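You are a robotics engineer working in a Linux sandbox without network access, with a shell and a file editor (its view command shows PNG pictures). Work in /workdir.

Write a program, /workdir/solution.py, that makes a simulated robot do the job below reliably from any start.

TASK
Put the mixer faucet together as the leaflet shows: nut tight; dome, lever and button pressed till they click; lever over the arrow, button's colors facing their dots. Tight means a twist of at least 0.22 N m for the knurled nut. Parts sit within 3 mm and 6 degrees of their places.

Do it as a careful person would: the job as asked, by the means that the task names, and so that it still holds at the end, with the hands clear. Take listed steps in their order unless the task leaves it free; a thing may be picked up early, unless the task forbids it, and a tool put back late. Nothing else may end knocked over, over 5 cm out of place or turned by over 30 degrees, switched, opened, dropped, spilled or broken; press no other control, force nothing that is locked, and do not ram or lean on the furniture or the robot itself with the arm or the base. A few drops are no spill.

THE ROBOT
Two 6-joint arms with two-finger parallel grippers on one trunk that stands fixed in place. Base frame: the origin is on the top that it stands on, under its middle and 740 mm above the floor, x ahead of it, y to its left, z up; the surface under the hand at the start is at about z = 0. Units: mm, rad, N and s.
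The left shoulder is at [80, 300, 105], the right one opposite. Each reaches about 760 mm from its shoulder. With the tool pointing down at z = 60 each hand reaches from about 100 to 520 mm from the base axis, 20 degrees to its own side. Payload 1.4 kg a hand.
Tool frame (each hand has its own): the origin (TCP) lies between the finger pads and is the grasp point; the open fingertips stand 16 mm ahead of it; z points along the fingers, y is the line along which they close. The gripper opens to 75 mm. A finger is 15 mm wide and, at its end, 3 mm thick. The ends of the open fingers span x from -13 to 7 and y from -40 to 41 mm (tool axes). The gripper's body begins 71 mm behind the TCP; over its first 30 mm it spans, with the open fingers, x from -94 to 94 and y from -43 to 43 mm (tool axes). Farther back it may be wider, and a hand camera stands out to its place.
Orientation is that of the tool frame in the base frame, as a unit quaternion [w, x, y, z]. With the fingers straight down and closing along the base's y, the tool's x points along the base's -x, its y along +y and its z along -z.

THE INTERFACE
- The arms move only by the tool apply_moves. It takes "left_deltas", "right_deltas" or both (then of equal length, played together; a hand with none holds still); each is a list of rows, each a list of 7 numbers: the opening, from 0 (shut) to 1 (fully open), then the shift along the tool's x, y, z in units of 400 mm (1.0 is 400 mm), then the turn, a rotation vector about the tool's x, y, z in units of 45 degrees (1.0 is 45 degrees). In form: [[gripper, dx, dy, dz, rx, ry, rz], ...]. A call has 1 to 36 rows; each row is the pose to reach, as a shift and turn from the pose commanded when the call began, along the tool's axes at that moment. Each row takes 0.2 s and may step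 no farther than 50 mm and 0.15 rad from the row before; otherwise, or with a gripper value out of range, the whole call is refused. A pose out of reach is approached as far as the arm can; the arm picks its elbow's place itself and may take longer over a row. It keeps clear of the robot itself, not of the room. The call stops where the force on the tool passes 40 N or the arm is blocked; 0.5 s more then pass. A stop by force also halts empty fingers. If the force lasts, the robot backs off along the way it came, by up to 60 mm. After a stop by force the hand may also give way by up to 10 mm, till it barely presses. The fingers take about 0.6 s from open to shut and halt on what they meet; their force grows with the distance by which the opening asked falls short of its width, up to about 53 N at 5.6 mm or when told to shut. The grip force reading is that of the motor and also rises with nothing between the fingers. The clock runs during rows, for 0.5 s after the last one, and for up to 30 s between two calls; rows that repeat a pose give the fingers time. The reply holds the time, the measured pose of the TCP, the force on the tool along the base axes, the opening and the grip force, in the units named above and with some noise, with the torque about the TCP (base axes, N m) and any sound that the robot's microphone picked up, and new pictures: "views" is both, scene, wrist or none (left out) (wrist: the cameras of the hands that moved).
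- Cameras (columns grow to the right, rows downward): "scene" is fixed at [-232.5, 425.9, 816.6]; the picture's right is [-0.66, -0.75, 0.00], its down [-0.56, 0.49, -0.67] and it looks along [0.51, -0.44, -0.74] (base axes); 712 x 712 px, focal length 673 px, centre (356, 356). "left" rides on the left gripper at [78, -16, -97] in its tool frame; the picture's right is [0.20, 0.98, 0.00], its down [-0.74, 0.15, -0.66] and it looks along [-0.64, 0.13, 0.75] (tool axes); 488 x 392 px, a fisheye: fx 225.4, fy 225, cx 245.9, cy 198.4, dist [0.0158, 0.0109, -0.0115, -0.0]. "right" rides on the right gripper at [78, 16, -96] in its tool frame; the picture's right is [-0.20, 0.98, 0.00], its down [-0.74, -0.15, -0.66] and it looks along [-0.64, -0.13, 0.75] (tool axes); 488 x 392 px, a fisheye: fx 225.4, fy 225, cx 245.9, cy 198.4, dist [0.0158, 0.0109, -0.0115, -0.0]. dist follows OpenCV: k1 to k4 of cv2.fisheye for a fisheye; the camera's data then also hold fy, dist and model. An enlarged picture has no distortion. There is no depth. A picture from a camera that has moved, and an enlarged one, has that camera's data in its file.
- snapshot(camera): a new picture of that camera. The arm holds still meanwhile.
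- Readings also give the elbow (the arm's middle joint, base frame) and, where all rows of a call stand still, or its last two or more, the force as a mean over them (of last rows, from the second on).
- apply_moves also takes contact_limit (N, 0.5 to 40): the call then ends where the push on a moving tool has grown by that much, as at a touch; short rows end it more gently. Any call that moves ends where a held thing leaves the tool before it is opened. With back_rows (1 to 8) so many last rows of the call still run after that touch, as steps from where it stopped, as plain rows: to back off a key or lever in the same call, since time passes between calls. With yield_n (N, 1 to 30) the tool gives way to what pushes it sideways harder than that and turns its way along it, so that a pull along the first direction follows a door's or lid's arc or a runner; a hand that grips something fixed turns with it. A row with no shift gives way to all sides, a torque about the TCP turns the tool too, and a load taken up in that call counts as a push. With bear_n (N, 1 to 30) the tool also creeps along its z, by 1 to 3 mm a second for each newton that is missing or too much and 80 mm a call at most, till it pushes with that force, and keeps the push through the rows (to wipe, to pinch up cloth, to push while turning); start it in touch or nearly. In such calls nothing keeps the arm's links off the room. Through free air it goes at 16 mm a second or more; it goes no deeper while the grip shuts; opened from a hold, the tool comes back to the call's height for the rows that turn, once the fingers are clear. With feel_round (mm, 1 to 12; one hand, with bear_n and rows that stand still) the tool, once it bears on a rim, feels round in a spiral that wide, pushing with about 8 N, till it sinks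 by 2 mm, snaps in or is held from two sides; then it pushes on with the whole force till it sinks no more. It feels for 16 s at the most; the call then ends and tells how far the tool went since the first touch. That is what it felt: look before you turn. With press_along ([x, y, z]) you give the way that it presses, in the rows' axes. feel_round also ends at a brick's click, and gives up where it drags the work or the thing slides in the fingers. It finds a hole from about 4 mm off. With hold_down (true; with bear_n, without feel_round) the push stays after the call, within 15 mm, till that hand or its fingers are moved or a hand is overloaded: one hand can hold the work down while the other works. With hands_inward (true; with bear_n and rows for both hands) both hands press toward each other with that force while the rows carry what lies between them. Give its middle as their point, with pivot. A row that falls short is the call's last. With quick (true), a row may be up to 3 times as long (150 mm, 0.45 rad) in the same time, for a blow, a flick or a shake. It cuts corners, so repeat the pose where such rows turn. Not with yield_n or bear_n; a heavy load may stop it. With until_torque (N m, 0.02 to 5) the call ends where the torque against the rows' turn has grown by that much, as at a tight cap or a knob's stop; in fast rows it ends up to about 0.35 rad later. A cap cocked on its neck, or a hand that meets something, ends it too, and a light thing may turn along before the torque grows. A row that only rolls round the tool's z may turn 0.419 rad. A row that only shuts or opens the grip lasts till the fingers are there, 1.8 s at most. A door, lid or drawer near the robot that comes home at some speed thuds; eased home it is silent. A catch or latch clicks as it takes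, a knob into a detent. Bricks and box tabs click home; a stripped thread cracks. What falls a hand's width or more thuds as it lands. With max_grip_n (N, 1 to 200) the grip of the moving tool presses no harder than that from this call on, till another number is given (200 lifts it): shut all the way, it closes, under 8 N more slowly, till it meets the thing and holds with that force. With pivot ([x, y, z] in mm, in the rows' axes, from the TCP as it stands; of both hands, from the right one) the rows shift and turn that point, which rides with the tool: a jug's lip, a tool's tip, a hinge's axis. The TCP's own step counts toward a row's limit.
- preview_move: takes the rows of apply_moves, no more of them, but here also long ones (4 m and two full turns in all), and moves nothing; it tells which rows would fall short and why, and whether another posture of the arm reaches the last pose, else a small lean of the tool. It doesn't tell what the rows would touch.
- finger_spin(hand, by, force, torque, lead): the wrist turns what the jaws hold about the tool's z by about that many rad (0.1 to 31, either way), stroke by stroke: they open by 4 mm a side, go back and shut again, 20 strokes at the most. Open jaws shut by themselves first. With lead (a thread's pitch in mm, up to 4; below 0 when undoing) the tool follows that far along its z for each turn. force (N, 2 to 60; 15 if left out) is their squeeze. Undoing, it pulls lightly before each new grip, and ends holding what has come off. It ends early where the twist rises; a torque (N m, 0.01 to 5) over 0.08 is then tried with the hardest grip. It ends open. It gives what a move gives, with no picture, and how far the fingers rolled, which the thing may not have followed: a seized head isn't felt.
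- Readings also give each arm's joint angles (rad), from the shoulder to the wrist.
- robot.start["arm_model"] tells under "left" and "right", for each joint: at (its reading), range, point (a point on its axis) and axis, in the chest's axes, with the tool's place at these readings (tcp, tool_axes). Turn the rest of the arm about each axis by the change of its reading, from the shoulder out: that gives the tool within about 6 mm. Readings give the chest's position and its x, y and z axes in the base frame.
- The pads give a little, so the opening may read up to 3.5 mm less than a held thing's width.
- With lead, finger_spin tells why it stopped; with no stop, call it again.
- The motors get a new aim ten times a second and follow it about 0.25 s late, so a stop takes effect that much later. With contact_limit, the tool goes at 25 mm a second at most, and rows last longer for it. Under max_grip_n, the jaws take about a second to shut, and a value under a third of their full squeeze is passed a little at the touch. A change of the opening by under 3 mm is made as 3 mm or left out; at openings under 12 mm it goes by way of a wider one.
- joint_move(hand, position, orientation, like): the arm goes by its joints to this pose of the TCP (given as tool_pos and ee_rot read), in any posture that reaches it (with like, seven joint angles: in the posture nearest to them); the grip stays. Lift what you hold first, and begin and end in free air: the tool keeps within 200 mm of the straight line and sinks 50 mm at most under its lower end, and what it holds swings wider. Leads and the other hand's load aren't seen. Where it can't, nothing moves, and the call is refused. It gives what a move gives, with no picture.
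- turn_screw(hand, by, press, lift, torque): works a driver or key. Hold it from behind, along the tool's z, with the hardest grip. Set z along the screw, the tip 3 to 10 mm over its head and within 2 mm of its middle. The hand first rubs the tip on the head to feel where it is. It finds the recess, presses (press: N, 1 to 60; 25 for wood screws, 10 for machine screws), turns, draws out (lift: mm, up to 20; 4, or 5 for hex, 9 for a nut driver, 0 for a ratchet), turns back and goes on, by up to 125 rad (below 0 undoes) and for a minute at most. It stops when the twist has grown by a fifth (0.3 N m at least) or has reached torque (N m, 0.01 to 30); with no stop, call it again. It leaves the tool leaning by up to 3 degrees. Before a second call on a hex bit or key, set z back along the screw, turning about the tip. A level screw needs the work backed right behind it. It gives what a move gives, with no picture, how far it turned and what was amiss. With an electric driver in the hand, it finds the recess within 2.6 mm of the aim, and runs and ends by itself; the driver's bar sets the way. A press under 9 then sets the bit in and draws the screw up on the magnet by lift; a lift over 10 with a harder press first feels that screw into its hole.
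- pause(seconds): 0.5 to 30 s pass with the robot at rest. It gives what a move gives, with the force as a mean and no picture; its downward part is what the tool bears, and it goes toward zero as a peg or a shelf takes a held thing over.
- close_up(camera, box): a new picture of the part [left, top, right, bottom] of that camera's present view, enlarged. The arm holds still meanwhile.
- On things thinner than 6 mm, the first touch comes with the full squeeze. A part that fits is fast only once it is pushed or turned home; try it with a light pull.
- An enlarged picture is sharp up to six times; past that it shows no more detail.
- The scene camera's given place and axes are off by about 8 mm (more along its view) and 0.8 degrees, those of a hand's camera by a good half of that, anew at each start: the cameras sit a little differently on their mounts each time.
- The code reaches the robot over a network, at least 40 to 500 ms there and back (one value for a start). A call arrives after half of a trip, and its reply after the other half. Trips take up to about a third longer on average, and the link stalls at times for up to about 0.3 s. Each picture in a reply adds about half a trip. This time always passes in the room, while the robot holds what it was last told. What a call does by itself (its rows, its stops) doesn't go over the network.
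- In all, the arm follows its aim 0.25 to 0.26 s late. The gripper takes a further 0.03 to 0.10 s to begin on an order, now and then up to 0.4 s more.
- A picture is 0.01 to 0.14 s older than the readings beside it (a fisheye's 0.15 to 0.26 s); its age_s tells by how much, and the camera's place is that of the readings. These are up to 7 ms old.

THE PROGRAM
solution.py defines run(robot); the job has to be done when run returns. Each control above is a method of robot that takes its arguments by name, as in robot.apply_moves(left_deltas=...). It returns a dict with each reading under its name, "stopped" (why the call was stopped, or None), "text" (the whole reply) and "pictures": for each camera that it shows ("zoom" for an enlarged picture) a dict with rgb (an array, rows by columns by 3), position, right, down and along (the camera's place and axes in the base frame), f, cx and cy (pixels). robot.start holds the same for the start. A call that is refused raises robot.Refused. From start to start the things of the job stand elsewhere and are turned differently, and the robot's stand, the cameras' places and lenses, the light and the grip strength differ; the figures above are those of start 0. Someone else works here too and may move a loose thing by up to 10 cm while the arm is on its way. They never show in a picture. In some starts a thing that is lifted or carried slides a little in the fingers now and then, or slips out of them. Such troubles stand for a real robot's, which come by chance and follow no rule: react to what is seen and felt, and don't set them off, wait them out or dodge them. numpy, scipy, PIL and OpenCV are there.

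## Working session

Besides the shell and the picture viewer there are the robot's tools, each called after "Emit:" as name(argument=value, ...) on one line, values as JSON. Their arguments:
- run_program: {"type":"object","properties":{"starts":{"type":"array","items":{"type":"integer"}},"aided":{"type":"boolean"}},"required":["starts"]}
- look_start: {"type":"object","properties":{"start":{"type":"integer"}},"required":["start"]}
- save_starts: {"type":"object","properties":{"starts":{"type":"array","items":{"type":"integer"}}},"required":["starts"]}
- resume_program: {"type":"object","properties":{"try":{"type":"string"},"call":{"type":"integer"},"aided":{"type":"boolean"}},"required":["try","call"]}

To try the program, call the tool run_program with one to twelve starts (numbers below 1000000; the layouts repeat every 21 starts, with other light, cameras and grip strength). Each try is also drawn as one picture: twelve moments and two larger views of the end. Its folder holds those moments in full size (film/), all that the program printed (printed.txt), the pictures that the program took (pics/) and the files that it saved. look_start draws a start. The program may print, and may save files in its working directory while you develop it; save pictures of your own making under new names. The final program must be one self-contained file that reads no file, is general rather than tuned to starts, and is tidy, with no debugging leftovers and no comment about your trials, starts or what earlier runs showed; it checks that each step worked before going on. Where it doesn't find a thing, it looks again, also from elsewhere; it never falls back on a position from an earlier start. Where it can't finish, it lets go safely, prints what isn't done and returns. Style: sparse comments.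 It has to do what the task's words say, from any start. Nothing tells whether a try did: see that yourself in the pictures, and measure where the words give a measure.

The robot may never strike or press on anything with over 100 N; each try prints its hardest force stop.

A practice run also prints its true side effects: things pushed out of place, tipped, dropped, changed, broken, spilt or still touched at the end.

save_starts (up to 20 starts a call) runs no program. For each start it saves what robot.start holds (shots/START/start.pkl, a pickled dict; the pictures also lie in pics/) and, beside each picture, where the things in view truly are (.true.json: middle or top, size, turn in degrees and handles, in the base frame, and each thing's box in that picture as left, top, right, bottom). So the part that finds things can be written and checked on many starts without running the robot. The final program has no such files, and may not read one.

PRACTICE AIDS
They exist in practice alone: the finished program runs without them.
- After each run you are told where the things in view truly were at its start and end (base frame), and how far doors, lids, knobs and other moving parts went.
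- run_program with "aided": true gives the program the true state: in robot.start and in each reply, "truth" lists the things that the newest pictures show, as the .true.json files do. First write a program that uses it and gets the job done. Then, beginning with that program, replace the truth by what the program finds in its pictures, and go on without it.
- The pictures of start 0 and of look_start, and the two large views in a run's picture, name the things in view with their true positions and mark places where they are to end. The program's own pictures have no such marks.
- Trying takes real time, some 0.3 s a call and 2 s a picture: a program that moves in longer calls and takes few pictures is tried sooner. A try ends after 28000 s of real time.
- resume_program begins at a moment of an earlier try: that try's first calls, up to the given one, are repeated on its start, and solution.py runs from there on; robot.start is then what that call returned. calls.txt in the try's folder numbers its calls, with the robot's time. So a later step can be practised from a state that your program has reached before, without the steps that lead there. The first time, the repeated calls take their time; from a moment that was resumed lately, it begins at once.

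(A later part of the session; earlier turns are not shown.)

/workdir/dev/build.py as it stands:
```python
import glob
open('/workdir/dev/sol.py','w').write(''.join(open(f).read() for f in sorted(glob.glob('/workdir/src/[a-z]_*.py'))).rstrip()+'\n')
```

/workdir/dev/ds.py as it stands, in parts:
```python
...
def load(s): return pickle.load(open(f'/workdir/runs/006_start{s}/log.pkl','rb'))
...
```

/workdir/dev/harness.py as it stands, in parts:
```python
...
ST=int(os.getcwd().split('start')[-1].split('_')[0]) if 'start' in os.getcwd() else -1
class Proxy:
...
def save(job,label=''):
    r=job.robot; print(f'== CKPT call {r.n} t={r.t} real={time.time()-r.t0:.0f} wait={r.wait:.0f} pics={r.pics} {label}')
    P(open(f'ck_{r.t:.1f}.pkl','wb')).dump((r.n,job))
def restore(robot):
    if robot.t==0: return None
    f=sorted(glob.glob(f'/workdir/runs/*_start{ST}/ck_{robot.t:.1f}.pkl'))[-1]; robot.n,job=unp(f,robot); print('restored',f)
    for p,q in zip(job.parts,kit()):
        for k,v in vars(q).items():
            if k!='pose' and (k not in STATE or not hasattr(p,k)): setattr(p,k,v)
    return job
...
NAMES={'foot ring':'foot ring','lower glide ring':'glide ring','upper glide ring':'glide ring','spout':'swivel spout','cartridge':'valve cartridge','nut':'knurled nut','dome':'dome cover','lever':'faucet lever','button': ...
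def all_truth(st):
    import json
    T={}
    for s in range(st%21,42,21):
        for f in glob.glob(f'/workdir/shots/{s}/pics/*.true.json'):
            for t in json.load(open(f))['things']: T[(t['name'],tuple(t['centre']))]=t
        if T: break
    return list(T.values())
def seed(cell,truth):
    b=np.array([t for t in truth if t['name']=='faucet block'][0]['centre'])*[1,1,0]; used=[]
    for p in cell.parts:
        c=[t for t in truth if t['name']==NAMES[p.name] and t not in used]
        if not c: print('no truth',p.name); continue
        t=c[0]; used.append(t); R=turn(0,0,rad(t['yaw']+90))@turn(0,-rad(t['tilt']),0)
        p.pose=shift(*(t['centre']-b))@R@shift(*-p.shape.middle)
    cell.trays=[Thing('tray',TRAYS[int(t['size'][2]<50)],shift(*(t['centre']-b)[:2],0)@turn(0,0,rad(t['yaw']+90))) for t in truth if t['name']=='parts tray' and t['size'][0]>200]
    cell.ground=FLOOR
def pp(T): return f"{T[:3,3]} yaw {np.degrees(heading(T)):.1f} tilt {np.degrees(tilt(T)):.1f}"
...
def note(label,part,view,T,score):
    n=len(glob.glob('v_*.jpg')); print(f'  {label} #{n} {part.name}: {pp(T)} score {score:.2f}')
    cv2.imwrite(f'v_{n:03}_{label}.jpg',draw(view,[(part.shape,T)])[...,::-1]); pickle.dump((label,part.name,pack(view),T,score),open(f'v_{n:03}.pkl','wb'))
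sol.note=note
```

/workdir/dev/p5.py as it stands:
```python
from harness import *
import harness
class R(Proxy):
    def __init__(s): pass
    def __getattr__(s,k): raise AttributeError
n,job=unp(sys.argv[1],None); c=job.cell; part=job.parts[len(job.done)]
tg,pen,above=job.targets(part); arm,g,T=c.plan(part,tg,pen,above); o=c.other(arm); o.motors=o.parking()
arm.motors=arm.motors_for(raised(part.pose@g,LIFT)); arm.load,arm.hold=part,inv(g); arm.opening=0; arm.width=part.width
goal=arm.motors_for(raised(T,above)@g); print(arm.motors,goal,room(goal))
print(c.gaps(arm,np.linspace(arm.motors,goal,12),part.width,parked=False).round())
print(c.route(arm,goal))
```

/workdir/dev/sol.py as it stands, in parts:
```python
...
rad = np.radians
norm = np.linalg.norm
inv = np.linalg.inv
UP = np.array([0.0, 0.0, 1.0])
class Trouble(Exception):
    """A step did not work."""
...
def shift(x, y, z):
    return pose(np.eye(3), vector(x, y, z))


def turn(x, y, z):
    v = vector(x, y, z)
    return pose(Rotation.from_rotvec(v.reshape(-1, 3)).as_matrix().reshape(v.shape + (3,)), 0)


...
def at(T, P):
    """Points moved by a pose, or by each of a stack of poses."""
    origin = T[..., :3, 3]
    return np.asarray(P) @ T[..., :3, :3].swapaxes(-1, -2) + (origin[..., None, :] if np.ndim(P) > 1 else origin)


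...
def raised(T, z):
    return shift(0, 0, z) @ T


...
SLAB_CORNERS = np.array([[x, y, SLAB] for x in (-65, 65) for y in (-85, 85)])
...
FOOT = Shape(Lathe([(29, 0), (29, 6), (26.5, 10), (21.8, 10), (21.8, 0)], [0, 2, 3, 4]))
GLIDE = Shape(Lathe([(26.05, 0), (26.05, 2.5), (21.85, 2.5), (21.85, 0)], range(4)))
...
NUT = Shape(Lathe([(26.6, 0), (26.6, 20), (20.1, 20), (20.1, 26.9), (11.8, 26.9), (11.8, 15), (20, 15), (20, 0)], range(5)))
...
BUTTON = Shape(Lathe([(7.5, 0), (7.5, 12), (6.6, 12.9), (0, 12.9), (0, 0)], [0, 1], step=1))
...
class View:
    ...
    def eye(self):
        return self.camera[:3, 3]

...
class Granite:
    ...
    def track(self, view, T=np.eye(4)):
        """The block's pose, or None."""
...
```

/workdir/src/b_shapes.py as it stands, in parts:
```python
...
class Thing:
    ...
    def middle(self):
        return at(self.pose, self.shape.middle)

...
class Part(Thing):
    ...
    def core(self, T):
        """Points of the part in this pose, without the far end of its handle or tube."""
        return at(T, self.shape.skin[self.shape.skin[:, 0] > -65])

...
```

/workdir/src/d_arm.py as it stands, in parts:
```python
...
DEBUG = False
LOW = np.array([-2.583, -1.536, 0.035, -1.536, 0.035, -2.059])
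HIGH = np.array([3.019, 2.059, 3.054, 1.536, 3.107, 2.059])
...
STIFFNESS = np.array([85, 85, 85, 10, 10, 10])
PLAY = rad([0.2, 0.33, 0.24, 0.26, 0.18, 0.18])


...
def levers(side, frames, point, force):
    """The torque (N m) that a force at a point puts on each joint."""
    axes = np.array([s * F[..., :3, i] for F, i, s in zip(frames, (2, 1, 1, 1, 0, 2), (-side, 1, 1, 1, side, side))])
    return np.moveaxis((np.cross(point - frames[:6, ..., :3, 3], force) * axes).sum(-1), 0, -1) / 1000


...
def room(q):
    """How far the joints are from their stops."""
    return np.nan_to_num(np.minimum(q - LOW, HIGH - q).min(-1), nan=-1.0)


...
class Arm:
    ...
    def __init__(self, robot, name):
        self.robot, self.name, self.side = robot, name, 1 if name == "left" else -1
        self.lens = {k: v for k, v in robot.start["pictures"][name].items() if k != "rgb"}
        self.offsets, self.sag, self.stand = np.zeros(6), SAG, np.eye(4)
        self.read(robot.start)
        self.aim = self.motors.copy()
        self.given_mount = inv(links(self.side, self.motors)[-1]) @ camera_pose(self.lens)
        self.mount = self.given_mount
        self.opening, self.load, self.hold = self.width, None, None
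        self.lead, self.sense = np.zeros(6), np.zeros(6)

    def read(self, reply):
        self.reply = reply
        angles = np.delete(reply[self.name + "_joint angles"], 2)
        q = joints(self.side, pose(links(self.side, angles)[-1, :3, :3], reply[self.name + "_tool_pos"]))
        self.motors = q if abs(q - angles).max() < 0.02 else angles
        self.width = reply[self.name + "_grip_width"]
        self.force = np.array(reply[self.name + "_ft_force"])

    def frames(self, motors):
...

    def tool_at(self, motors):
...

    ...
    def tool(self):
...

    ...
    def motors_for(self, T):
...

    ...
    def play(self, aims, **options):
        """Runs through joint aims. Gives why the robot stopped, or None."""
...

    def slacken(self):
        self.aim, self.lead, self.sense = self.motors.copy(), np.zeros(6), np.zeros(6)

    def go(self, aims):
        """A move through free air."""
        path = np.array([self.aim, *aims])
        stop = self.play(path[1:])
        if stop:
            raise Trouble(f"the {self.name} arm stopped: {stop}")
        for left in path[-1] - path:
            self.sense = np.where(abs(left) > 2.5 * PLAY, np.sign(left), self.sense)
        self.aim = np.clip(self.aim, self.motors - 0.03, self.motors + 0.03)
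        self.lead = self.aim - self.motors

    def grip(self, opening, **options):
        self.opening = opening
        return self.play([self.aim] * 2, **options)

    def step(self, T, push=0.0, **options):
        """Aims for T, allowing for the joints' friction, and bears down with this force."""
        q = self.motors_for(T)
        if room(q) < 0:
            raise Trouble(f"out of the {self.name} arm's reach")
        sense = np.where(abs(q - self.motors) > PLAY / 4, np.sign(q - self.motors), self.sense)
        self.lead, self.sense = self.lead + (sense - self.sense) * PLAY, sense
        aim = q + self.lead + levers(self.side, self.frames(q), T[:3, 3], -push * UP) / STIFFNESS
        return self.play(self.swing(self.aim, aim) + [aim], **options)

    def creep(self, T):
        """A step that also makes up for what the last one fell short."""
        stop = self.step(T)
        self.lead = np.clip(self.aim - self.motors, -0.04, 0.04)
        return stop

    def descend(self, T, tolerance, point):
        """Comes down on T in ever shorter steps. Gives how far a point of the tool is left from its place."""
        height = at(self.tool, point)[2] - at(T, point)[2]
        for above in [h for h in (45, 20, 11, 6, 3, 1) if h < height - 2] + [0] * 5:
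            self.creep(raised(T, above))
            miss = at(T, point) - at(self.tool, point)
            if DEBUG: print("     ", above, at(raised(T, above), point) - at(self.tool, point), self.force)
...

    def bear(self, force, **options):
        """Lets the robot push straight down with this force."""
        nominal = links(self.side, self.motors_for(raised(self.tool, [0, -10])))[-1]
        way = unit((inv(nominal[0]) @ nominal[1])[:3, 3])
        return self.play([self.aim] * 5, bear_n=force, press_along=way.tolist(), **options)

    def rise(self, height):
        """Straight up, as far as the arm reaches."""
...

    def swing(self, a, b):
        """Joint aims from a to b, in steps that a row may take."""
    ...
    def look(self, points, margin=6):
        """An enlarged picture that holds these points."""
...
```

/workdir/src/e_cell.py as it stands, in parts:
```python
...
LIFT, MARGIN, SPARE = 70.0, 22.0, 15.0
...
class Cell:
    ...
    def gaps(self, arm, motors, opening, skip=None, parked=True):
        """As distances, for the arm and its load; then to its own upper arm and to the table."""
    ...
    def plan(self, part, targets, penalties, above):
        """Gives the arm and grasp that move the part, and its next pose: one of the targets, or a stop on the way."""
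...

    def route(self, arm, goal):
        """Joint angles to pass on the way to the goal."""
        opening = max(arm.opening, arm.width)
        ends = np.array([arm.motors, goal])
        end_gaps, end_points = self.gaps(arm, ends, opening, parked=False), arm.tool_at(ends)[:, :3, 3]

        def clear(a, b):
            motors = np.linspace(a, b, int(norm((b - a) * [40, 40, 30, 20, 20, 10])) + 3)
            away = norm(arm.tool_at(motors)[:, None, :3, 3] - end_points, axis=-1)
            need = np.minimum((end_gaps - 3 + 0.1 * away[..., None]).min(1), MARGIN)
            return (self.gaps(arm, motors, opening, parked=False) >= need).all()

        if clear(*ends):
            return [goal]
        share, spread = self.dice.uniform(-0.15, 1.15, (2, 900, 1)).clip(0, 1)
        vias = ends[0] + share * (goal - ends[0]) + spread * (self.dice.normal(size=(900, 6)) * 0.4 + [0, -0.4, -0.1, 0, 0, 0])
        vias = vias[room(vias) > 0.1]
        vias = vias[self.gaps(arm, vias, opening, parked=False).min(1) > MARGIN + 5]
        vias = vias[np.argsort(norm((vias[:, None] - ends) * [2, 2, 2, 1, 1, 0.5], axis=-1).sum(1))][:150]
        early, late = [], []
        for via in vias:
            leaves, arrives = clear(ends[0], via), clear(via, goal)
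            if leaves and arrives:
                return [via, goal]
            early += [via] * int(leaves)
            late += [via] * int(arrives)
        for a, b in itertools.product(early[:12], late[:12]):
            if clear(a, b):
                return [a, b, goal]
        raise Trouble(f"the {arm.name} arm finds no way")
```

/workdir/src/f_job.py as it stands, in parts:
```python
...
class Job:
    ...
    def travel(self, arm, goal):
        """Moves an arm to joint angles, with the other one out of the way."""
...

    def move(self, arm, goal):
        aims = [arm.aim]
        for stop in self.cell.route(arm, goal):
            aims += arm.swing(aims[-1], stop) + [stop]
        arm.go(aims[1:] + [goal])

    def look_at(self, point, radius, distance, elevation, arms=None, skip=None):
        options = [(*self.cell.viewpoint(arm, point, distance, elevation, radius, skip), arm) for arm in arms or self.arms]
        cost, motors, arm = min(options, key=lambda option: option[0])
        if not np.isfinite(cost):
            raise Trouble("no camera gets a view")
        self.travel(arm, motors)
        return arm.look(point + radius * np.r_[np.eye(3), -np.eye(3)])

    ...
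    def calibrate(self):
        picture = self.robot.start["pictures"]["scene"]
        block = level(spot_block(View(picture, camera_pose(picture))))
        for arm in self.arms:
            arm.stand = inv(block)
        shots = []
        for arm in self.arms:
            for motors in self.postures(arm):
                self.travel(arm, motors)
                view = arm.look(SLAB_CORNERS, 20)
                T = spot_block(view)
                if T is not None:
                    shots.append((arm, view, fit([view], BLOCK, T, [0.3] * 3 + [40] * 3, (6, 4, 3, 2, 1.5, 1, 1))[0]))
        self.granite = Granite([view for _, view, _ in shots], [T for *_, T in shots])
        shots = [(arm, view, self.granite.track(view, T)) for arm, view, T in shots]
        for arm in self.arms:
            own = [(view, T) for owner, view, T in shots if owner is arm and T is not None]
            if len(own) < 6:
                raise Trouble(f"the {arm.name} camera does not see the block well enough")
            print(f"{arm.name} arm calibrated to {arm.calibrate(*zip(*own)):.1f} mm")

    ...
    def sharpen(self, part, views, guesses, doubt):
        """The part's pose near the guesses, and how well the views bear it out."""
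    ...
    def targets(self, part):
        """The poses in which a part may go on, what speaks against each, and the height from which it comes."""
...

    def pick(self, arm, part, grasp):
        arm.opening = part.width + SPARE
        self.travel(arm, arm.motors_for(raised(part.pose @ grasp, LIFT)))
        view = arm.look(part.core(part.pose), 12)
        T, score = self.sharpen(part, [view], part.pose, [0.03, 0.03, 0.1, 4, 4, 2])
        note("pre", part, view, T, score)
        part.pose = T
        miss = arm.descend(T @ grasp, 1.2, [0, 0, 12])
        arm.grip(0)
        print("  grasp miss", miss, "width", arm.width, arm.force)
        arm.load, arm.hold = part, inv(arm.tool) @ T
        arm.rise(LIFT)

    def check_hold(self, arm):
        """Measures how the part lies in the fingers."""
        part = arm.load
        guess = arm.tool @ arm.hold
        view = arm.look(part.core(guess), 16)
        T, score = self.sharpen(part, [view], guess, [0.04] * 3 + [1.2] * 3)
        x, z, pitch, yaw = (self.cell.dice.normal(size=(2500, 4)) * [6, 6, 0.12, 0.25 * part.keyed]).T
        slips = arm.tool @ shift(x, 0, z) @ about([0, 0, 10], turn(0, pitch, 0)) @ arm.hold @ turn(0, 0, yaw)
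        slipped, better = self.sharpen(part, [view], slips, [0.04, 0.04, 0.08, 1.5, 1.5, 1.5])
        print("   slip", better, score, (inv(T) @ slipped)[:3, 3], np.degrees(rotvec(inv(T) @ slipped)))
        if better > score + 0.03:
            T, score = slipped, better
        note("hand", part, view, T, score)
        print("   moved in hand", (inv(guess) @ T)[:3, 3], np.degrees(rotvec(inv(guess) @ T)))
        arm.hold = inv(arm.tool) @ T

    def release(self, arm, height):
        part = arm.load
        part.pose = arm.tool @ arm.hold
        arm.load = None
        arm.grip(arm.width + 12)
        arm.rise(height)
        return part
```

```bash
cd /workdir; cat > dev/ed.py <<'E'
def sub(f,a,b,n=1):
    f='/workdir/'+f; s=open(f).read(); assert a in s,(f,a); open(f,'w').write(s.replace(a,b) if n==0 else s.replace(a,b,n))
def cut(f,a,b,new):
    f='/workdir/'+f; s=open(f).read(); i=s.index(a); j=s.index(b,i+1) if b else len(s); open(f,'w').write(s[:i]+new+s[j:])
E
cd dev; python3 - <<'E'
from ed import *
f='src/d_arm.py'
sub(f,"PLAY = rad([0.2, 0.33, 0.24, 0.26, 0.18, 0.18])\n","")
sub(f,"        self.opening, self.load, self.hold = self.width, None, None\n        self.lead, self.sense = np.zeros(6), np.zeros(6)\n",
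"        self.opening, self.lead, self.load, self.hold = self.width, np.zeros(6), None, None\n")
cut(f,"    def slacken(self)","    def bear(self",'''    def slacken(self):
        self.aim, self.lead = self.motors.copy(), np.zeros(6)

    def go(self, aims):
        """A move through free air."""
        stop = self.play(aims)
        if stop:
            raise Trouble(f"the {self.name} arm stopped: {stop}")
        self.aim = np.clip(self.aim, self.motors - 0.03, self.motors + 0.03)
        self.lead = self.aim - self.motors

    def grip(self, opening, **options):
        self.opening = opening
        return self.play([self.aim] * 2, **options)

    def trace(self, poses, push=0.0, **options):
        """Runs through tool poses, allowing for the joints' friction and bearing down with this force."""
        poses = np.reshape(poses, (-1, 4, 4))
        q = self.motors_for(poses)
        if room(q).min() < 0:
            raise Trouble(f"out of the {self.name} arm's reach")
        path = [self.aim]
        for aim in q + self.lead + levers(self.side, self.frames(q), poses[:, :3, 3], -push * UP) / STIFFNESS:
            path += self.swing(path[-1], aim)
        return self.play(path[1:] + path[-1:], **options)

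    def creep(self, T):
        """A step that also makes up for what the last one fell short."""
        if self.trace(T):
            raise Trouble(f"the {self.name} hand met something")
        self.lead = np.clip(self.aim - self.motors, -0.04, 0.04)

    def descend(self, T, point, tolerance):
        """Brings a point of the tool down to its place in ever shorter steps, so that the joints do not reverse."""
        tries = 4
        for _ in range(24):
            miss = at(self.tool, point) - at(T, point)
            centred = norm(miss[:2]) < tolerance
            if DEBUG: print("     ", miss, self.force)
            if miss[2] < tolerance:
                tries -= 1
                if centred or not tries:
                    return miss
            self.creep(raised(T, max(0.55 * miss[2] - (tolerance if centred else 0.2), min(miss[2] - 0.2, 0))))
        raise Trouble(f"the {self.name} hand does not get down")

''')
cut('src/e_cell.py',"    def route(self",None,'''    def route(self, arm, goal):
        """Joint angles to pass on the way to the goal."""
        opening = max(arm.opening, arm.width)
        ends = np.array([arm.motors, goal])
        end_gaps, end_tools = self.gaps(arm, ends, opening, parked=False), arm.tool_at(ends)
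        lifts = np.clip(arm.motors_for(raised(end_tools[:, None], np.array([30, 75]))), LOW + 0.05, HIGH - 0.05)

        def clear(a, b):
            motors = np.linspace(a, b, int(norm((b - a) * [40, 40, 30, 20, 20, 10])) + 3)
            away = norm(arm.tool_at(motors)[:, None, :3, 3] - end_tools[:, :3, 3], axis=-1)
            need = np.minimum((end_gaps - 3 + 0.1 * away[..., None]).min(1), margin)
            return (self.gaps(arm, motors, opening, parked=False) >= need).all()

        for margin in (MARGIN, MARGIN / 2, 4):
            starts, goals = ([end] + [q for q in high if room(q) > 0 and clear(end, q)] for end, high in zip(ends, lifts))
            for a, b in itertools.product(starts, goals):
                if clear(a, b):
                    return [a, b, goal]
            share, spread = self.dice.uniform(-0.15, 1.15, (2, 600, 1)).clip(0, 1)
            vias = a + share * (b - a) + spread * (self.dice.normal(size=(600, 6)) * 0.4 + [0, -0.4, -0.1, 0, 0, 0])
            vias = vias[room(vias) > 0.1]
            vias = vias[self.gaps(arm, vias, opening, parked=False).min(1) > margin + 5]
            early, late = [], []
            for via in vias[np.argsort(norm((vias[:, None] - ends) * [2, 2, 2, 1, 1, 0.5], axis=-1).sum(1))][:80]:
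                leaves, arrives = clear(a, via), clear(via, b)
                if leaves and arrives:
                    return [a, via, b, goal]
                early += [via] * int(leaves)
                late += [via] * int(arrives)
            for first, second in itertools.product(early[:8], late[:8]):
                if clear(first, second):
                    return [a, first, second, b, goal]
        raise Trouble(f"the {arm.name} arm finds no way")


''')
f='src/f_job.py'
cut(f,"    def move(self","    def look_at",'''    def move(self, arm, goal):
        aims, last = [arm.aim], arm.motors
        for stop in self.cell.route(arm, goal):
            if abs(stop - last).max() > 1e-6:
                aims, last = aims + arm.swing(aims[-1], stop) + [stop], stop
        arm.go(aims[1:] + [goal])

''')
cut(f,"    def pick(self","    def check_hold",'''    def pick(self, arm, part, grasp):
        arm.opening = part.width + SPARE
        self.travel(arm, arm.motors_for(raised(part.pose @ grasp, LIFT)))
        for heights in ((35,), (20, 12), ()):
            view = arm.look(part.core(part.pose), 12)
            T, score = self.sharpen(part, [view], part.pose, [0.03, 0.03, 0.1, 4, 4, 2])
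            note("pre", part, view, T, score)
            if score < 0.5:
                arm.rise(LIFT - (arm.tool - part.pose @ grasp)[2, 3])
                raise Trouble(f"the {part.name} is no longer there")
            part.pose = T
            for height in heights:
                arm.creep(raised(T @ grasp, height))
        miss = arm.descend(T @ grasp, [0, 0, 12], 1.0)
        arm.grip(0)
        print("  grasp miss", miss, "width", arm.width, arm.force)
        if abs(arm.width - part.width) > 4:
            arm.grip(arm.width + SPARE)
            arm.rise(LIFT)
            raise Trouble(f"the fingers missed the {part.name}")
        arm.load, arm.hold = part, inv(arm.tool) @ T
        arm.rise(LIFT)

''')
sub(f,"    def release(self",'''    def slide(self, arm, target, depth):
        """Lowers the held part over the target till its foot is at this depth, wiggling it where it catches."""
        def height():
            return (arm.tool @ arm.hold)[2, 3]

        def tools(z, wiggle=np.eye(4)):
            return raised(target, z - target[2, 3]) @ wiggle @ inv(arm.hold)

        step, catches = 2.0, 0
        while height() > depth + 1:
            before, lead = height(), arm.lead
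            aim = max(before - step, depth)
            arm.creep(tools(aim))
            print("    slide", round(aim, 1), pp(arm.tool @ arm.hold), arm.force)
            if height() < before - 0.4 * (before - aim):
                step = min(1.6 * step, 14)
                continue
            arm.lead, step = lead, 2.0
            angles = np.linspace(0, 6 * np.pi, 30)
            radii = (4 + 1.5 * catches) * np.minimum(angles / 11, (6 * np.pi - angles) / 3).clip(0, 1)
            wiggle = shift(radii * np.cos(angles), radii * np.sin(angles), 0) @ turn(0, 0, radii * np.sin(angles * 2 / 3) * 0.015 * arm.load.keyed)
            arm.trace(tools(before - 2, wiggle), 2 + 1.5 * catches)
            print("    wiggle", catches, pp(arm.tool @ arm.hold), arm.force)
            catches = catches + 1 if height() > before - 3 else 0
            if catches > 3:
                return False
        return True

    def release(self''')
sub('dev/harness.py',"sol.note=note","sol.note=note; sol.pp=pp")
E
cat > x3.py <<'E'
from harness import *
def held(arm): return pp(arm.tool@arm.hold)+f' F {arm.force} w {arm.width}'
def seatview(job,arm,part,guess):
    part.pose=guess
    v=job.look_at(at(guess,[0,0,part.shape.middle[2]]),45,190,rad(35),[arm],part)
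    g=raised(guess,job.cell.dice.uniform(-5,12,600))@turn(0,0,job.cell.dice.normal(size=600)*.15*part.keyed); g[0]=guess
    T,sc=job.sharpen(part,[v],g,[.03,.03,.05,1,1,2]); note('seat',part,v,T,sc); part.pose=T
def insert(job,arm,part,target,above):
    job.travel(arm,arm.motors_for(raised(target,above)@inv(arm.hold)))
    job.check_hold(arm); B=job.granite.track(arm.look(SLAB_CORNERS,0)); print('  block',None if B is None else at(B,[0,0,121]))
    if B is not None: target=B@target
    job.arm,job.target=arm,target; save(job,'hover '+part.name)
    enter(job,arm,part,target,above)
def enter(job,arm,part,target,above):
    goal=lambda z: raised(target,z-target[2,3])@inv(arm.hold); pt=arm.hold[:3,3]
    n=job.robot.n; m=arm.descend(goal(part.entry+3),pt,0.5); print('  settle',m,job.robot.n-n,'calls',held(arm))
    ok=job.slide(arm,target,max(target[2,3]+(3 if part.drop<10 else 0),part.entry-(200 if part.drop else 20)))
    print('  slid',ok)
    if part.shape not in (FOOT,GLIDE):
        arm.bear(5 if part.shape in (NUT,BUTTON) else 15); print('   bear',held(arm))
    save(job,'in '+part.name)
    job.release(arm,raised(target,above)[2,3]-(arm.tool@arm.hold)[2,3])
    seatview(job,arm,part,raised(target,-part.drop) if part.shape in (FOOT,GLIDE) else part.pose); job.done.append(part)
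def put(job,arm,part,T):
    job.travel(arm,arm.motors_for(raised(T,LIFT)@inv(arm.hold))); job.check_hold(arm)
    arm.descend(T@inv(arm.hold),arm.hold[:3,3],1.5); print('  put',held(arm)); job.release(arm,LIFT); part.pose=T
def refind(job,arm,part):
    job.robot.snapshot(camera='scene'); T=job.robot.truth; job.robot.snapshot(camera=arm.name); T=T+job.robot.truth
    b=[t for t in all_truth(ST) if t['name']=='faucet block'][0]['centre']
    c=[np.array(t['centre'])-[b[0],b[1],0] for t in T if t['name']==NAMES[part.name]]
    c=min(c,key=lambda p:norm(p-part.middle())); print('refound',c); part.pose=shift(*(c-part.middle()))@part.pose
def fetch(job,part):
    tg,pen,above=job.targets(part)
    for _ in range(6):
        arm,g,T=job.cell.plan(part,tg,pen,above); print(part.name,arm.name,round(job.cell.cost,1),pp(T),'lean',np.degrees(np.arcsin(-g[2,0])).round())
        try: job.pick(arm,part,g)
        except Trouble as e: print('TROUBLE',e); refind(job,arm,part); continue
        if T[2,3]>30: break
        put(job,arm,part,T)
    return arm,T,above
def run(robot):
    robot=Proxy(robot); job=restore(robot); sol.DEBUG=ST==0
    if not job:
        job=Job(robot); job.calibrate(); seed(job.cell,all_truth(ST)); save(job,'calibrated')
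    for part in job.parts[len(job.done):6]:
        arm,T,above=fetch(job,part)
        insert(job,arm,part,T,above); save(job,'done '+part.name)
E
python3 build.py; python3 p5.py ../runs/014_start0/ck_160.4.pkl 2>&1 | tail -2;  python3 p5.py ../runs/014_start1/ck_434.4.pkl 2>&1 | tail -2
cat > /workdir/log.sh <<'E'
grep -v "stops so far: [0-9]*, the hardest at [0-9]* N$" /workdir/runs/$1/printed.txt | cut -c1-${2:-150}
E
chmod +x /workdir/log.sh
```

```text
 [ 30.  30.  30.  30.  30.  30.  30.  18.  30.  30.  30.  30.  30.  30.  30.  30.  30.  30.  30. 144.]]
[array([-0.68, -0.29,  2.1 ,  1.14,  1.  , -1.15]), array([0.95, 0.12, 1.53, 0.91, 1.83, 0.42]), array([0.95, 0.11, 1.66, 0.79, 1.83, 0.42])]
 [ 30.  30.  30.  30.  30.  30.  30.  30.  30.  30.  30.  30.  30.  30.  21.  30.  30.  30.  30. 184.]]
[array([-0.28, -0.03,  1.97,  0.78,  1.5 , -0.2 ]), array([0.66, 0.02, 1.38, 1.31, 1.61, 0.11]), array([ 0.66, -0.03,  1.55,  1.18,  1.61,  0.11])]
```

```bash
cd /workdir; cat >> dev/harness.py <<'E'
if ST>=0: sys.stdout=open('log.txt','w',buffering=1)
E
cat > /workdir/log.sh <<'E'
cut -c1-${2:-150} /workdir/runs/$1/log.txt
E
```

```text
(no output)
```

Emit:
run_program(starts=[0,4,1], aided=true)

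```text
start 0: the program crashed; ended at 347 s after 189 calls; force stops 0; side effects: none; picture: runs/015_start0/film.png
truly, at the start (base frame, mm): foot ring middle [277.0, 218.0, 10.0], turned -98.0 degrees; glide ring middle [275.0, 394.0, 15.0], turned -94.0 degrees; glide ring middle [269.0, 307.0, 15.0], turned -94.0 degrees; swivel spout middle [354.0, 316.0, 57.0], turned 176.0 degrees; valve cartridge middle [352.0, -236.0, 42.0], turned -66.0 degrees; knurled nut middle [370.0, -310.0, 18.0], turned -92.0 degrees; dome cover middle [367.0, -398.0, 13.0], turned -92.0 degrees; faucet lever middle [253.0, -414.0, 11.0], turned 70.0 degrees; hot and cold button middle [299.0, -345.0, 11.0], turned -63.0 degrees; parts tray middle [311.0, 304.0, 37.0], turned -94.0 degrees; parts tray middle [328.0, -309.0, 11.0], turned -92.0 degrees; faucet block middle [315.0, -13.0, 61.0], turned -90.0 degrees; leaflet middle [572.0, -23.0, 133.0], turned -80.0 degrees
truly, at the end (base frame, mm): foot ring middle [315.0, -13.0, 38.0], turned -105.0 degrees; glide ring middle [316.0, -13.0, 46.0], turned -90.0 degrees; glide ring middle [315.0, -13.0, 102.0], turned -135.0 degrees; swivel spout middle [263.0, 18.0, 99.0], turned -120.0 degrees; valve cartridge middle [352.0, -236.0, 42.0], turned -66.0 degrees; knurled nut middle [370.0, -310.0, 18.0], turned -92.0 degrees; dome cover middle [367.0, -398.0, 13.0], turned -92.0 degrees; faucet lever middle [253.0, -414.0, 11.0], turned 70.0 degrees; hot and cold button middle [299.0, -345.0, 11.0], turned -63.0 degrees; faucet block middle [315.0, -13.0, 61.0], turned -90.0 degrees; leaflet middle [572.0, -23.0, 133.0], turned -80.0 degrees; parts tray middle [328.0, -309.0, 11.0], turned -92.0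 degrees; parts tray middle [311.0, 304.0, 37.0], turned -94.0 degrees
Traceback (most recent call last):
  File "/workdir/dev/x3.py", line 46, in run
    arm,T,above=fetch(job,part)
                ~~~~~^^^^^^^^^^
  File "/workdir/dev/x3.py", line 35, in fetch
    arm,g,T=job.cell.plan(part,tg,pen,above); print(part.name,arm.name,round(job.cell.cost,1),pp(T),'lean',np.degrees(np.arcsin(-g[2,0])).round())
            ~~~~~~~~~~~~~^^^^^^^^^^^^^^^^^^^
  File "/workdir/dev/sol.py", line 939, in plan
    raise Trouble(f"no hand can get hold of the {part.name}")
sol.Trouble: no hand can get hold of the cartridge

start 4: the program crashed; ended at 253 s after 131 calls; force stops 0; side effects: faucet glide0 is still touched; picture: runs/015_start4/film.png
truly, at the start (base frame, mm): foot ring middle [177.0, 396.0, 6.0], turned 97.0 degrees; glide ring middle [294.0, 435.0, 15.0], turned -92.0 degrees; glide ring middle [292.0, 347.0, 15.0], turned -92.0 degrees; swivel spout middle [376.0, 360.0, 57.0], turned 178.0 degrees; valve cartridge middle [333.0, -116.0, 42.0], turned -146.0 degrees; knurled nut middle [363.0, -198.0, 18.0], turned -87.0 degrees; dome cover middle [368.0, -286.0, 13.0], turned -87.0 degrees; faucet lever middle [235.0, -137.0, 12.0], turned -125.0 degrees; hot and cold button middle [111.0, -180.0, 7.0], turned 58.0 degrees; parts tray middle [334.0, 346.0, 37.0], turned -92.0 degrees; parts tray middle [321.0, -201.0, 11.0], turned -87.0 degrees; leaflet middle [542.0, 150.0, 133.0], turned -90.0 degrees; faucet block middle [315.0, 87.0, 61.0], turned -90.0 degrees
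truly, at the end (base frame, mm): foot ring middle [325.0, 87.0, 117.0], turned -100.0 degrees; glide ring middle [320.0, 87.0, 132.0], turned -149.0 degrees; glide ring middle [292.0, 347.0, 15.0], turned -92.0 degrees; swivel spout middle [376.0, 360.0, 57.0], turned 178.0 degrees; valve cartridge middle [333.0, -116.0, 42.0], turned -146.0 degrees; knurled nut middle [363.0, -198.0, 18.0], turned -87.0 degrees; dome cover middle [368.0, -286.0, 13.0], turned -87.0 degrees; faucet lever middle [235.0, -137.0, 12.0], turned -125.0 degrees; hot and cold button middle [111.0, -180.0, 7.0], turned 58.0 degrees; faucet block middle [315.0, 87.0, 61.0], turned -90.0 degrees; leaflet middle [542.0, 150.0, 133.0], turned -90.0 degrees; parts tray middle [334.0, 346.0, 37.0], turned -92.0 degrees; parts tray middle [321.0, -201.0, 11.0], turned -87.0 degrees
Traceback (most recent call last):
  File "/workdir/dev/x3.py", line 47, in run
    insert(job,arm,part,T,above); save(job,'done '+part.name)
    ~~~~~~^^^^^^^^^^^^^^^^^^^^^^
  File "/workdir/dev/x3.py", line 13, in insert
    enter(job,arm,part,target,above)
    ~~~~~^^^^^^^^^^^^^^^^^^^^^^^^^^^
  File "/workdir/dev/x3.py", line 16, in enter
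    n=job.robot.n; m=arm.descend(goal(part.entry+3),pt,0.5); print('  settle',m,job.robot.n-n,'calls',held(arm))
                     ~~~~~~~~~~~^^^^^^^^^^^^^^^^^^^^^^^^^^^
  File "/workdir/dev/sol.py", line 766, in descend
    raise Trouble(f"the {self.name} hand does not get down")
sol.Trouble: the left hand does not get down

start 1: the program crashed; ended at 456 s after 194 calls; force stops 0; side effects: none; picture: runs/015_start1/film.png
truly, at the start (base frame, mm): foot ring middle [276.0, 94.0, 10.0], turned -89.0 degrees; glide ring middle [273.0, 270.0, 15.0], turned -89.0 degrees; glide ring middle [275.0, 182.0, 15.0], turned -89.0 degrees; swivel spout middle [359.0, 200.0, 57.0], turned -179.0 degrees; valve cartridge middle [332.0, -302.0, 42.0], turned 35.0 degrees; knurled nut middle [375.0, -382.0, 18.0], turned -65.0 degrees; dome cover middle [362.0, -486.0, 13.0], turned -90.0 degrees; faucet lever middle [243.0, -450.0, 17.0], turned 55.0 degrees; hot and cold button middle [247.0, -522.0, 11.0], turned 51.0 degrees; parts tray middle [317.0, 183.0, 37.0], turned -89.0 degrees; parts tray middle [320.0, -398.0, 11.0], turned -90.0 degrees; leaflet middle [572.0, -195.0, 133.0], turned -85.0 degrees; faucet block middle [315.0, -113.0, 61.0], turned -90.0 degrees
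truly, at the end (base frame, mm): foot ring middle [315.0, -114.0, 39.0], turned -131.0 degrees; glide ring middle [308.0, -96.0, 103.0], turned -156.0 degrees; glide ring middle [315.0, -106.0, 122.0], turned -131.0 degrees; swivel spout middle [243.0, -62.0, 41.0], turned -162.0 degrees; valve cartridge middle [332.0, -302.0, 42.0], turned 35.0 degrees; knurled nut middle [375.0, -382.0, 18.0], turned -65.0 degrees; dome cover middle [362.0, -486.0, 13.0], turned -90.0 degrees; faucet lever middle [243.0, -450.0, 17.0], turned 55.0 degrees; hot and cold button middle [247.0, -522.0, 11.0], turned 51.0 degrees; faucet block middle [315.0, -113.0, 61.0], turned -90.0 degrees; leaflet middle [572.0, -195.0, 133.0], turned -85.0 degrees; parts tray middle [320.0, -398.0, 11.0], turned -90.0 degrees; parts tray middle [317.0, 183.0, 37.0], turned -89.0 degrees
Traceback (most recent call last):
  File "/workdir/dev/x3.py", line 46, in run
    arm,T,above=fetch(job,part)
                ~~~~~^^^^^^^^^^
  File "/workdir/dev/x3.py", line 35, in fetch
    arm,g,T=job.cell.plan(part,tg,pen,above); print(part.name,arm.name,round(job.cell.cost,1),pp(T),'lean',np.degrees(np.arcsin(-g[2,0])).round())
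            ~~~~~~~~~~~~~^^^^^^^^^^^^^^^^^^^
  File "/workdir/dev/sol.py", line 939, in plan
    raise Trouble(f"no hand can get hold of the {part.name}")
sol.Trouble: no hand can get hold of the cartridge
```

```bash
cd /workdir; ./log.sh 015_start0 | head -130; echo; ./log.sh 015_start4 | head -70
```

```text
left arm calibrated to 0.4 mm
right arm calibrated to 0.4 mm
== CKPT call 47 t=101.1 real=81 wait=63 pics=22 calibrated
foot ring right 1.8 [ 0.  0. 43.] yaw -15.0 tilt 0.0 lean 43.0
  pre #0 foot ring: [-37.11 231.03   3.95] yaw -8.0 tilt 0.2 score 0.77
  pre #1 foot ring: [-36.82 230.66   3.47] yaw -8.0 tilt 0.3 score 0.80
  pre #2 foot ring: [-36.93 230.95   3.58] yaw -8.0 tilt 0.2 score 0.81
      [-0.04  0.02 12.73] [-0.8  0.2  1. ]
      [0.83 0.17 3.79] [-0.7 -0.8  0.1]
      [ 0.83  0.2  -0.19] [-0.5  0.9  0.6]
  grasp miss [ 0.83  0.2  -0.19] width 56.6 [0.3 0.8 1.6]
   slip 0.7976693383485877 0.7927999298264384 [ 0.11  0.23 -0.05] [ 0.03 -0.02  0.03]
  hand #3 foot ring: [ -2.92   0.29 136.27] yaw -15.1 tilt 1.0 score 0.79
   moved in hand [-0.75  0.28  0.16] [0.01 0.1  0.  ]
  block [  0.56  -0.35 120.84]
== CKPT call 61 t=134.6 real=111 wait=88 pics=27 hover foot ring
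      [-3.48  0.51 12.26] [-0.3 -0.3  0.4]
      [ 0.53 -0.48  8.07] [-0.4  0.  -0.9]
      [ 0.36 -0.4   5.06] [0.  0.7 0.1]
      [ 0.6  -0.11  2.74] [0.1 0.3 1.3]
      [-0.15 -0.25  2.36] [0.2 0.3 0.6]
      [ 0.47 -0.33  1.66] [ 0.4  0.1 -0.6]
      [-0.42 -0.25  0.26] [-0.1 -0.1  0.3]
  settle [-0.42 -0.25  0.26] 6 calls [  0.15  -0.57 124.26] yaw -15.1 tilt 0.1 F [-0.1 -0.1  0.3] w 56.6
    slide 122.3 [ -0.11  -0.24 123.34] yaw -14.9 tilt 0.2 [-0.7 -0.1 -0.7]
    slide 120.1 [  0.14  -0.1  121.87] yaw -15.0 tilt 0.0 [-0.7  0.  -0.5]
    slide 116.8 [  0.15  -0.34 118.99] yaw -15.0 tilt 0.0 [-0.9 -1.6  2.7]
    slide 110.8 [  0.5   -0.31 118.21] yaw -15.1 tilt 0.5 [-2.2 -2.3  7.9]
    wiggle 0 [ -0.65  -2.03 102.41] yaw -15.0 tilt 1.5 [0.8 2.  0.3]
    slide 100.4 [ 0.38 -1.65 93.35] yaw -15.0 tilt 0.8 [-0.8  0.  -0.3]
    slide 90.1 [-0.27 -0.95 88.  ] yaw -15.0 tilt 0.4 [1.  0.7 0.5]
    slide 82.9 [-0.38 -0.75 83.15] yaw -15.1 tilt 0.0 [0.5 0.4 1.2]
    slide 75.0 [-0.27 -0.54 78.84] yaw -15.1 tilt 0.3 [-0.1 -0.3  1. ]
    slide 65.7 [-0.11 -0.87 65.2 ] yaw -15.2 tilt 0.1 [-1.1 -0.9  1. ]
    slide 51.2 [ 0.18 -1.11 50.83] yaw -15.2 tilt 0.4 [-0.4 -0.4 -0.6]
    slide 42.8 [ 0.39 -0.97 42.76] yaw -15.1 tilt 0.2 [0.  0.5 1. ]
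  slid True
== CKPT call 79 t=159.9 real=135 wait=112 pics=27 in foot ring
  seat #4 foot ring: [-1.19  1.02 33.39] yaw -15.1 tilt 0.7 score 0.59
== CKPT call 83 t=166.2 real=140 wait=116 pics=28 done foot ring
lower glide ring left 1.5 [ 0.  0. 53.] yaw 0.0 tilt 0.0 lean 36.0
  pre #5 lower glide ring: [-40.06 407.83  13.66] yaw -4.0 tilt 0.3 score 0.84
  pre #6 lower glide ring: [-40.36 408.01  13.73] yaw -4.0 tilt 0.2 score 0.78
  pre #7 lower glide ring: [-40.04 407.28  13.96] yaw -4.0 tilt 0.6 score 0.74
      [-0.22 -0.69 11.09] [-0.7  0.9  1. ]
      [ 0.08 -0.12  4.69] [-0.5  1.5  0.5]
      [ 0.83 -0.41  1.94] [-0.3  0.3  0.6]
      [-0.95 -1.34 -1.11] [-0.1  0.1  0.5]
      [-1.26 -0.43 -1.32] [-1.3 -0.8  0.9]
      [ 0.16  0.5  -1.29] [0.5 0.4 0.6]
  grasp miss [ 0.16  0.5  -1.29] width 49.2 [-0.2  0.4  1. ]
   slip 0.6850705183084376 0.6895035297868835 [-0.96  0.25  0.31] [ 0.04  0.17 -0.24]
  hand #8 lower glide ring: [ -0.76   1.56 145.93] yaw -0.1 tilt 1.0 score 0.69
   moved in hand [-1.16  0.95  0.26] [-0.26  0.56  0.  ]
  block [ -0.52   0.11 120.4 ]
== CKPT call 101 t=198.6 real=176 wait=147 pics=33 hover lower glide ring
      [-0.39  1.36 21.9 ] [1.1 0.2 0.9]
      [0.36 0.52 9.41] [ 0.3 -0.9  0.2]
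      [-0.53  0.38  5.4 ] [-0.3 -0.1  0.1]
      [-0.1  -0.01  3.51] [ 1.1  0.  -0.3]
      [0.22 0.23 2.71] [-0.7  0.4  0.4]
      [ 0.41 -0.14  1.59] [ 0.1  0.3 -0.6]
      [ 0.42 -0.43  1.09] [0.5 0.3 1.3]
      [-0.7   0.13 -1.93] [-0.1  1.3  0.8]
      [-0.39  0.23 -2.12] [-0.2  0.3  0. ]
  settle [-0.39  0.23 -2.12] 8 calls [ -0.88   0.43 121.88] yaw 0.2 tilt 0.2 F [-0.2  0.3  0. ] w 49.2
    slide 119.9 [  0.6    0.34 119.52] yaw -0.0 tilt 0.2 [ 0.3 -0.3  0.8]
    slide 116.3 [ -0.31  -0.28 119.31] yaw -0.0 tilt 0.2 [ 0.6 -0.9  2. ]
    wiggle 0 [ -2.66   1.7  107.85] yaw 0.1 tilt 0.9 [ 1.  -0.6 -0.8]
    slide 105.9 [ -1.45  -0.11 103.78] yaw -0.0 tilt 0.3 [ 2.2 -1.4  0.5]
    slide 100.6 [ -1.11   0.64 100.11] yaw 0.1 tilt 0.2 [-0.2 -1.5  1.2]
    slide 95.0 [-0.63  0.28 96.23] yaw -0.1 tilt 0.2 [ 0.5 -0.6  0.4]
    slide 88.0 [-0.56  0.53 90.17] yaw -0.1 tilt 0.3 [ 0.3 -0.1 -0.3]
    slide 77.1 [-0.07  1.22 81.63] yaw -0.0 tilt 0.4 [0.8 0.3 0.8]
    slide 67.6 [-1.12  1.05 64.61] yaw 0.1 tilt 0.5 [-0.7  0.8  0.1]
    slide 52.4 [-0.55  0.97 52.29] yaw 0.1 tilt 0.2 [ 0.  -0.5  0. ]
  slid True
== CKPT call 119 t=223.6 real=208 wait=179 pics=33 in lower glide ring
  seat #9 lower glide ring: [-0.24  0.18 44.44] yaw -0.0 tilt 0.4 score 0.70
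== CKPT call 123 t=229.9 real=214 wait=185 pics=34 done lower glide ring
spout left 2.3 [ 0.   0.  45.5] yaw -30.0 tilt 0.0 lean 29.0
  pre #10 spout: [ 34.05 269.57   3.07] yaw -93.4 tilt 0.1 score 0.66
  pre #11 spout: [ 33.31 269.76   3.16] yaw -93.2 tilt 0.5 score 0.61
  pre #12 spout: [ 32.93 269.48   3.75] yaw -94.1 tilt 1.0 score 0.58
      [ 1.45 -0.88 11.53] [0.1 0.6 1.4]
      [0.35 0.58 5.83] [0.8 0.  0.3]
      [-0.25 -0.04  1.13] [0.5 1.1 0.5]
      [-0.72 -0.14  0.05] [-0.5 -0.1  1.1]
  grasp miss [-0.72 -0.14  0.05] width 52.3 [-1.3  0.5  0.8]
   slip 0.5599364687364208 0.6206502807115183 [-0.01 -0.06  0.05] [-0.05 -0.09 14.97]
  hand #13 spout: [  0.88  -0.16 129.8 ] yaw -29.4 tilt 1.9 score 0.62
   moved in hand [ 1.69  0.13 -0.64] [ 1.28 -3.14  0.58]
  block [ -0.09   0.34 121.24]
== CKPT call 138 t=256.6 real=246 wait=211 pics=39 hover spout
      [ 0.72 -0.5   5.79] [ 0.9 -1.5 -1.3]
      [-0.34 -0.97  4.99] [ 1.7 -2.1 -1.8]
      [0.44 0.96 2.02] [ 0.8 -1.5 -1.9]
      [0.25 0.28 1.22] [ 0.7 -2.2 -2.3]
      [-0.02  0.46  1.02] [ 0.   0.4 -3.8]
      [-0.87  0.11  1.51] [-0.5 -0.6 -2.5]
      [-0.94 -0.04  1.49] [-0.8  2.1 -4. ]
      [-0.54  0.38  1.6 ] [-0.3  0.4 -3.1]
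      [ 1.72 -0.66  2.3 ] [ 0.3 -1.4 -1.5]
      [ 0.69 -0.46 -1.11] [-0.5 -1.1 -2.1]
      [-0.24 -0.41 -1.62] [ 1.1 -1.9 -0.9]
  settle [-0.24 -0.41 -1.62] 10 calls [ -0.19  -0.09 122.38] yaw -30.1 tilt 0.2 F [ 1.1 -1.9 -0.9] w 52.3
    slide 120.4 [ -0.06   1.13 120.58] yaw -30.0 tilt 0.3 [ 1.6 -0.3 -2.4]
    slide 117.4 [ -0.18   1.17 115.17] yaw -29.8 tilt 0.4 [ 0.8 -2.1 -1.9]
    slide 110.0 [  0.33   1.19 109.08] yaw -30.0 tilt 0.1 [ 1.  -2.2 -1.3]
    slide 101 [ -0.52   1.3  102.85] yaw -30.1 tilt 0.3 [ 0.6 -0.5 -0.2]
    slide 101 [ -1.14   0.68 102.66] yaw -30.1 tilt 0.3 [ 1.  -0.3 -0.3]
    wiggle 0 [ -1.32   0.43 101.41] yaw -29.0 tilt 1.6 [-1.3  1.9 -3. ]
  slid True
   bear [ -1.26   0.16 100.88] yaw -29.0 tilt 2.7 F [-0.5 -0.3  8.7] w 51.8
== CKPT call 155 t=281.6 real=273 wait=238 pics=39 in spout
  seat #14 spout: [  0.8   -0.48 102.73] yaw -33.0 tilt 6.9 score 0.66
== CKPT call 159 t=287.5 real=279 wait=243 pics=40 done spout
upper glide ring left 1.3 [  0.    0.  102.5] yaw -45.0 tilt 0.0 lean 22.0
  pre #15 upper glide ring: [-46.68 321.31  13.19] yaw -4.0 tilt 0.4 score 0.89
  pre #16 upper glide ring: [-46.71 321.13  13.18] yaw -4.0 tilt 0.5 score 0.87
  pre #17 upper glide ring: [-46.87 320.55  13.31] yaw -4.0 tilt 0.2 score 0.85
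      [ 0.33  1.5  13.42] [-0.3  0.3  0.7]
      [-0.29  0.71  6.84] [-0.1 -0.1  1.5]
      [-0.67  0.31  2.85] [-0.1 -0.3  1.4]
      [ 0.42 -0.25 -0.21] [-0.6  0.1  1.2]
  grasp miss [ 0.42 -0.25 -0.21] width 49.2 [-0.2  0.5  2.8]
   slip 0.0 0.0 [ 0.35  0.22 -0.25] [ 0.64 -0.38  0.35]
  hand #18 upper glide ring: [  2.48  -4.27 131.04] yaw -46.3 tilt 1.3 score 0.00
   moved in hand [ 1.76  0.82 -1.03] [ 0.26 -0.54  0.  ]
  block [ -0.27   0.34 121.06]

left arm calibrated to 0.4 mm
right arm calibrated to 0.4 mm
== CKPT call 49 t=104.7 real=85 wait=66 pics=22 calibrated
foot ring left 4.5 [ 0.  0. 43.] yaw -15.0 tilt 0.0 lean 36.0
  pre #0 foot ring: [-138.15  306.81    2.98] yaw -173.0 tilt 0.3 score 0.81
  pre #1 foot ring: [-137.43  307.      2.65] yaw -173.0 tilt 0.3 score 0.82
  pre #2 foot ring: [-136.8   307.36    2.65] yaw -173.0 tilt 0.2 score 0.80
  grasp miss [-0.77  0.07  0.12] width 54.9 [-1.2 -0.6  1.2]
   slip 0.7128067256511547 0.7215495529672294 [-0.35  0.67  0.24] [ 0.08  0.13 -0.27]
  hand #3 foot ring: [ -0.27   3.1  138.27] yaw -14.3 tilt 1.9 score 0.72
   moved in hand [0.82 0.15 0.06] [ 0.04  0.4  -0.  ]
  block [  0.11  -0.36 121.15]
== CKPT call 67 t=154.5 real=127 wait=103 pics=27 hover foot ring
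  settle [-0.6   0.02 -0.63] 8 calls [ -0.39  -0.47 123.37] yaw -15.2 tilt 0.2 F [ 0.3 -0.5 -0.6] w 54.9
    slide 121.4 [  1.83  -0.88 123.9 ] yaw -15.2 tilt 0.6 [ 0.1  0.2 -0.1]
    wiggle 0 [  1.6    1.17 122.24] yaw -15.3 tilt 0.6 [-0.7  1.7  1. ]
    slide 120.2 [  1.81   1.24 122.73] yaw -15.3 tilt 0.7 [0.5 0.1 1.6]
    wiggle 1 [  1.57   1.54 122.02] yaw -15.1 tilt 0.8 [0.  1.1 3.7]
    slide 120.0 [  2.33   1.1  122.98] yaw -15.1 tilt 0.9 [0.1 0.8 0.5]
    wiggle 2 [  2.19   1.7  122.07] yaw -14.9 tilt 1.1 [-1.4  1.4  4.7]
    slide 120.1 [  2.63   0.12 123.21] yaw -15.0 tilt 1.1 [-0.1 -0.4  0.7]
    wiggle 3 [  2.54   1.74 121.61] yaw -14.8 tilt 1.0 [-0.8  0.8  5.3]
  slid False
== CKPT call 83 t=194.8 real=167 wait=143 pics=27 in foot ring
  seat #4 foot ring: [ 2.34 -1.47 22.14] yaw -15.1 tilt 2.7 score 0.00
== CKPT call 88 t=201.5 real=176 wait=151 pics=28 done foot ring
lower glide ring left 1.4 [ 0.  0. 53.] yaw -60.0 tilt 0.0 lean 36.0
   [90] stopped in row 1 (right hand): the arm was blocked (hand on something outside); the commanded pose is now the measured one
TROUBLE the left arm stopped: stopped in row 1 (right hand): the arm was blocked (hand on something outside); the commanded pose is now the measured o
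refound [-21. 348.  15.]
lower glide ring left 1.4 [ 0.  0. 53.] yaw -60.0 tilt 0.0 lean 36.0
  pre #5 lower glide ring: [-21.14 348.31  14.65] yaw -2.0 tilt 0.3 score 0.82
  pre #6 lower glide ring: [-20.96 348.51  14.16] yaw -2.0 tilt 0.2 score 0.79
  pre #7 lower glide ring: [-20.56 348.05  14.53] yaw -2.0 tilt 0.4 score 0.76
  grasp miss [0.02 0.16 0.97] width 49.1 [-0.9  0.3  1.6]
   slip 0.6986835240537207 0.7106987451198422 [ 0.8   0.6  -0.36] [ 0.1  -0.27  0.01]
  hand #8 lower glide ring: [  0.19  -0.03 142.1 ] yaw -60.1 tilt 0.7 score 0.71
   moved in hand [ 0.57 -0.3  -0.3 ] [-0.2   0.17  0.  ]
  block [  0.07   0.48 120.62]
== CKPT call 107 t=228.7 real=213 wait=182 pics=35 hover lower glide ring
```

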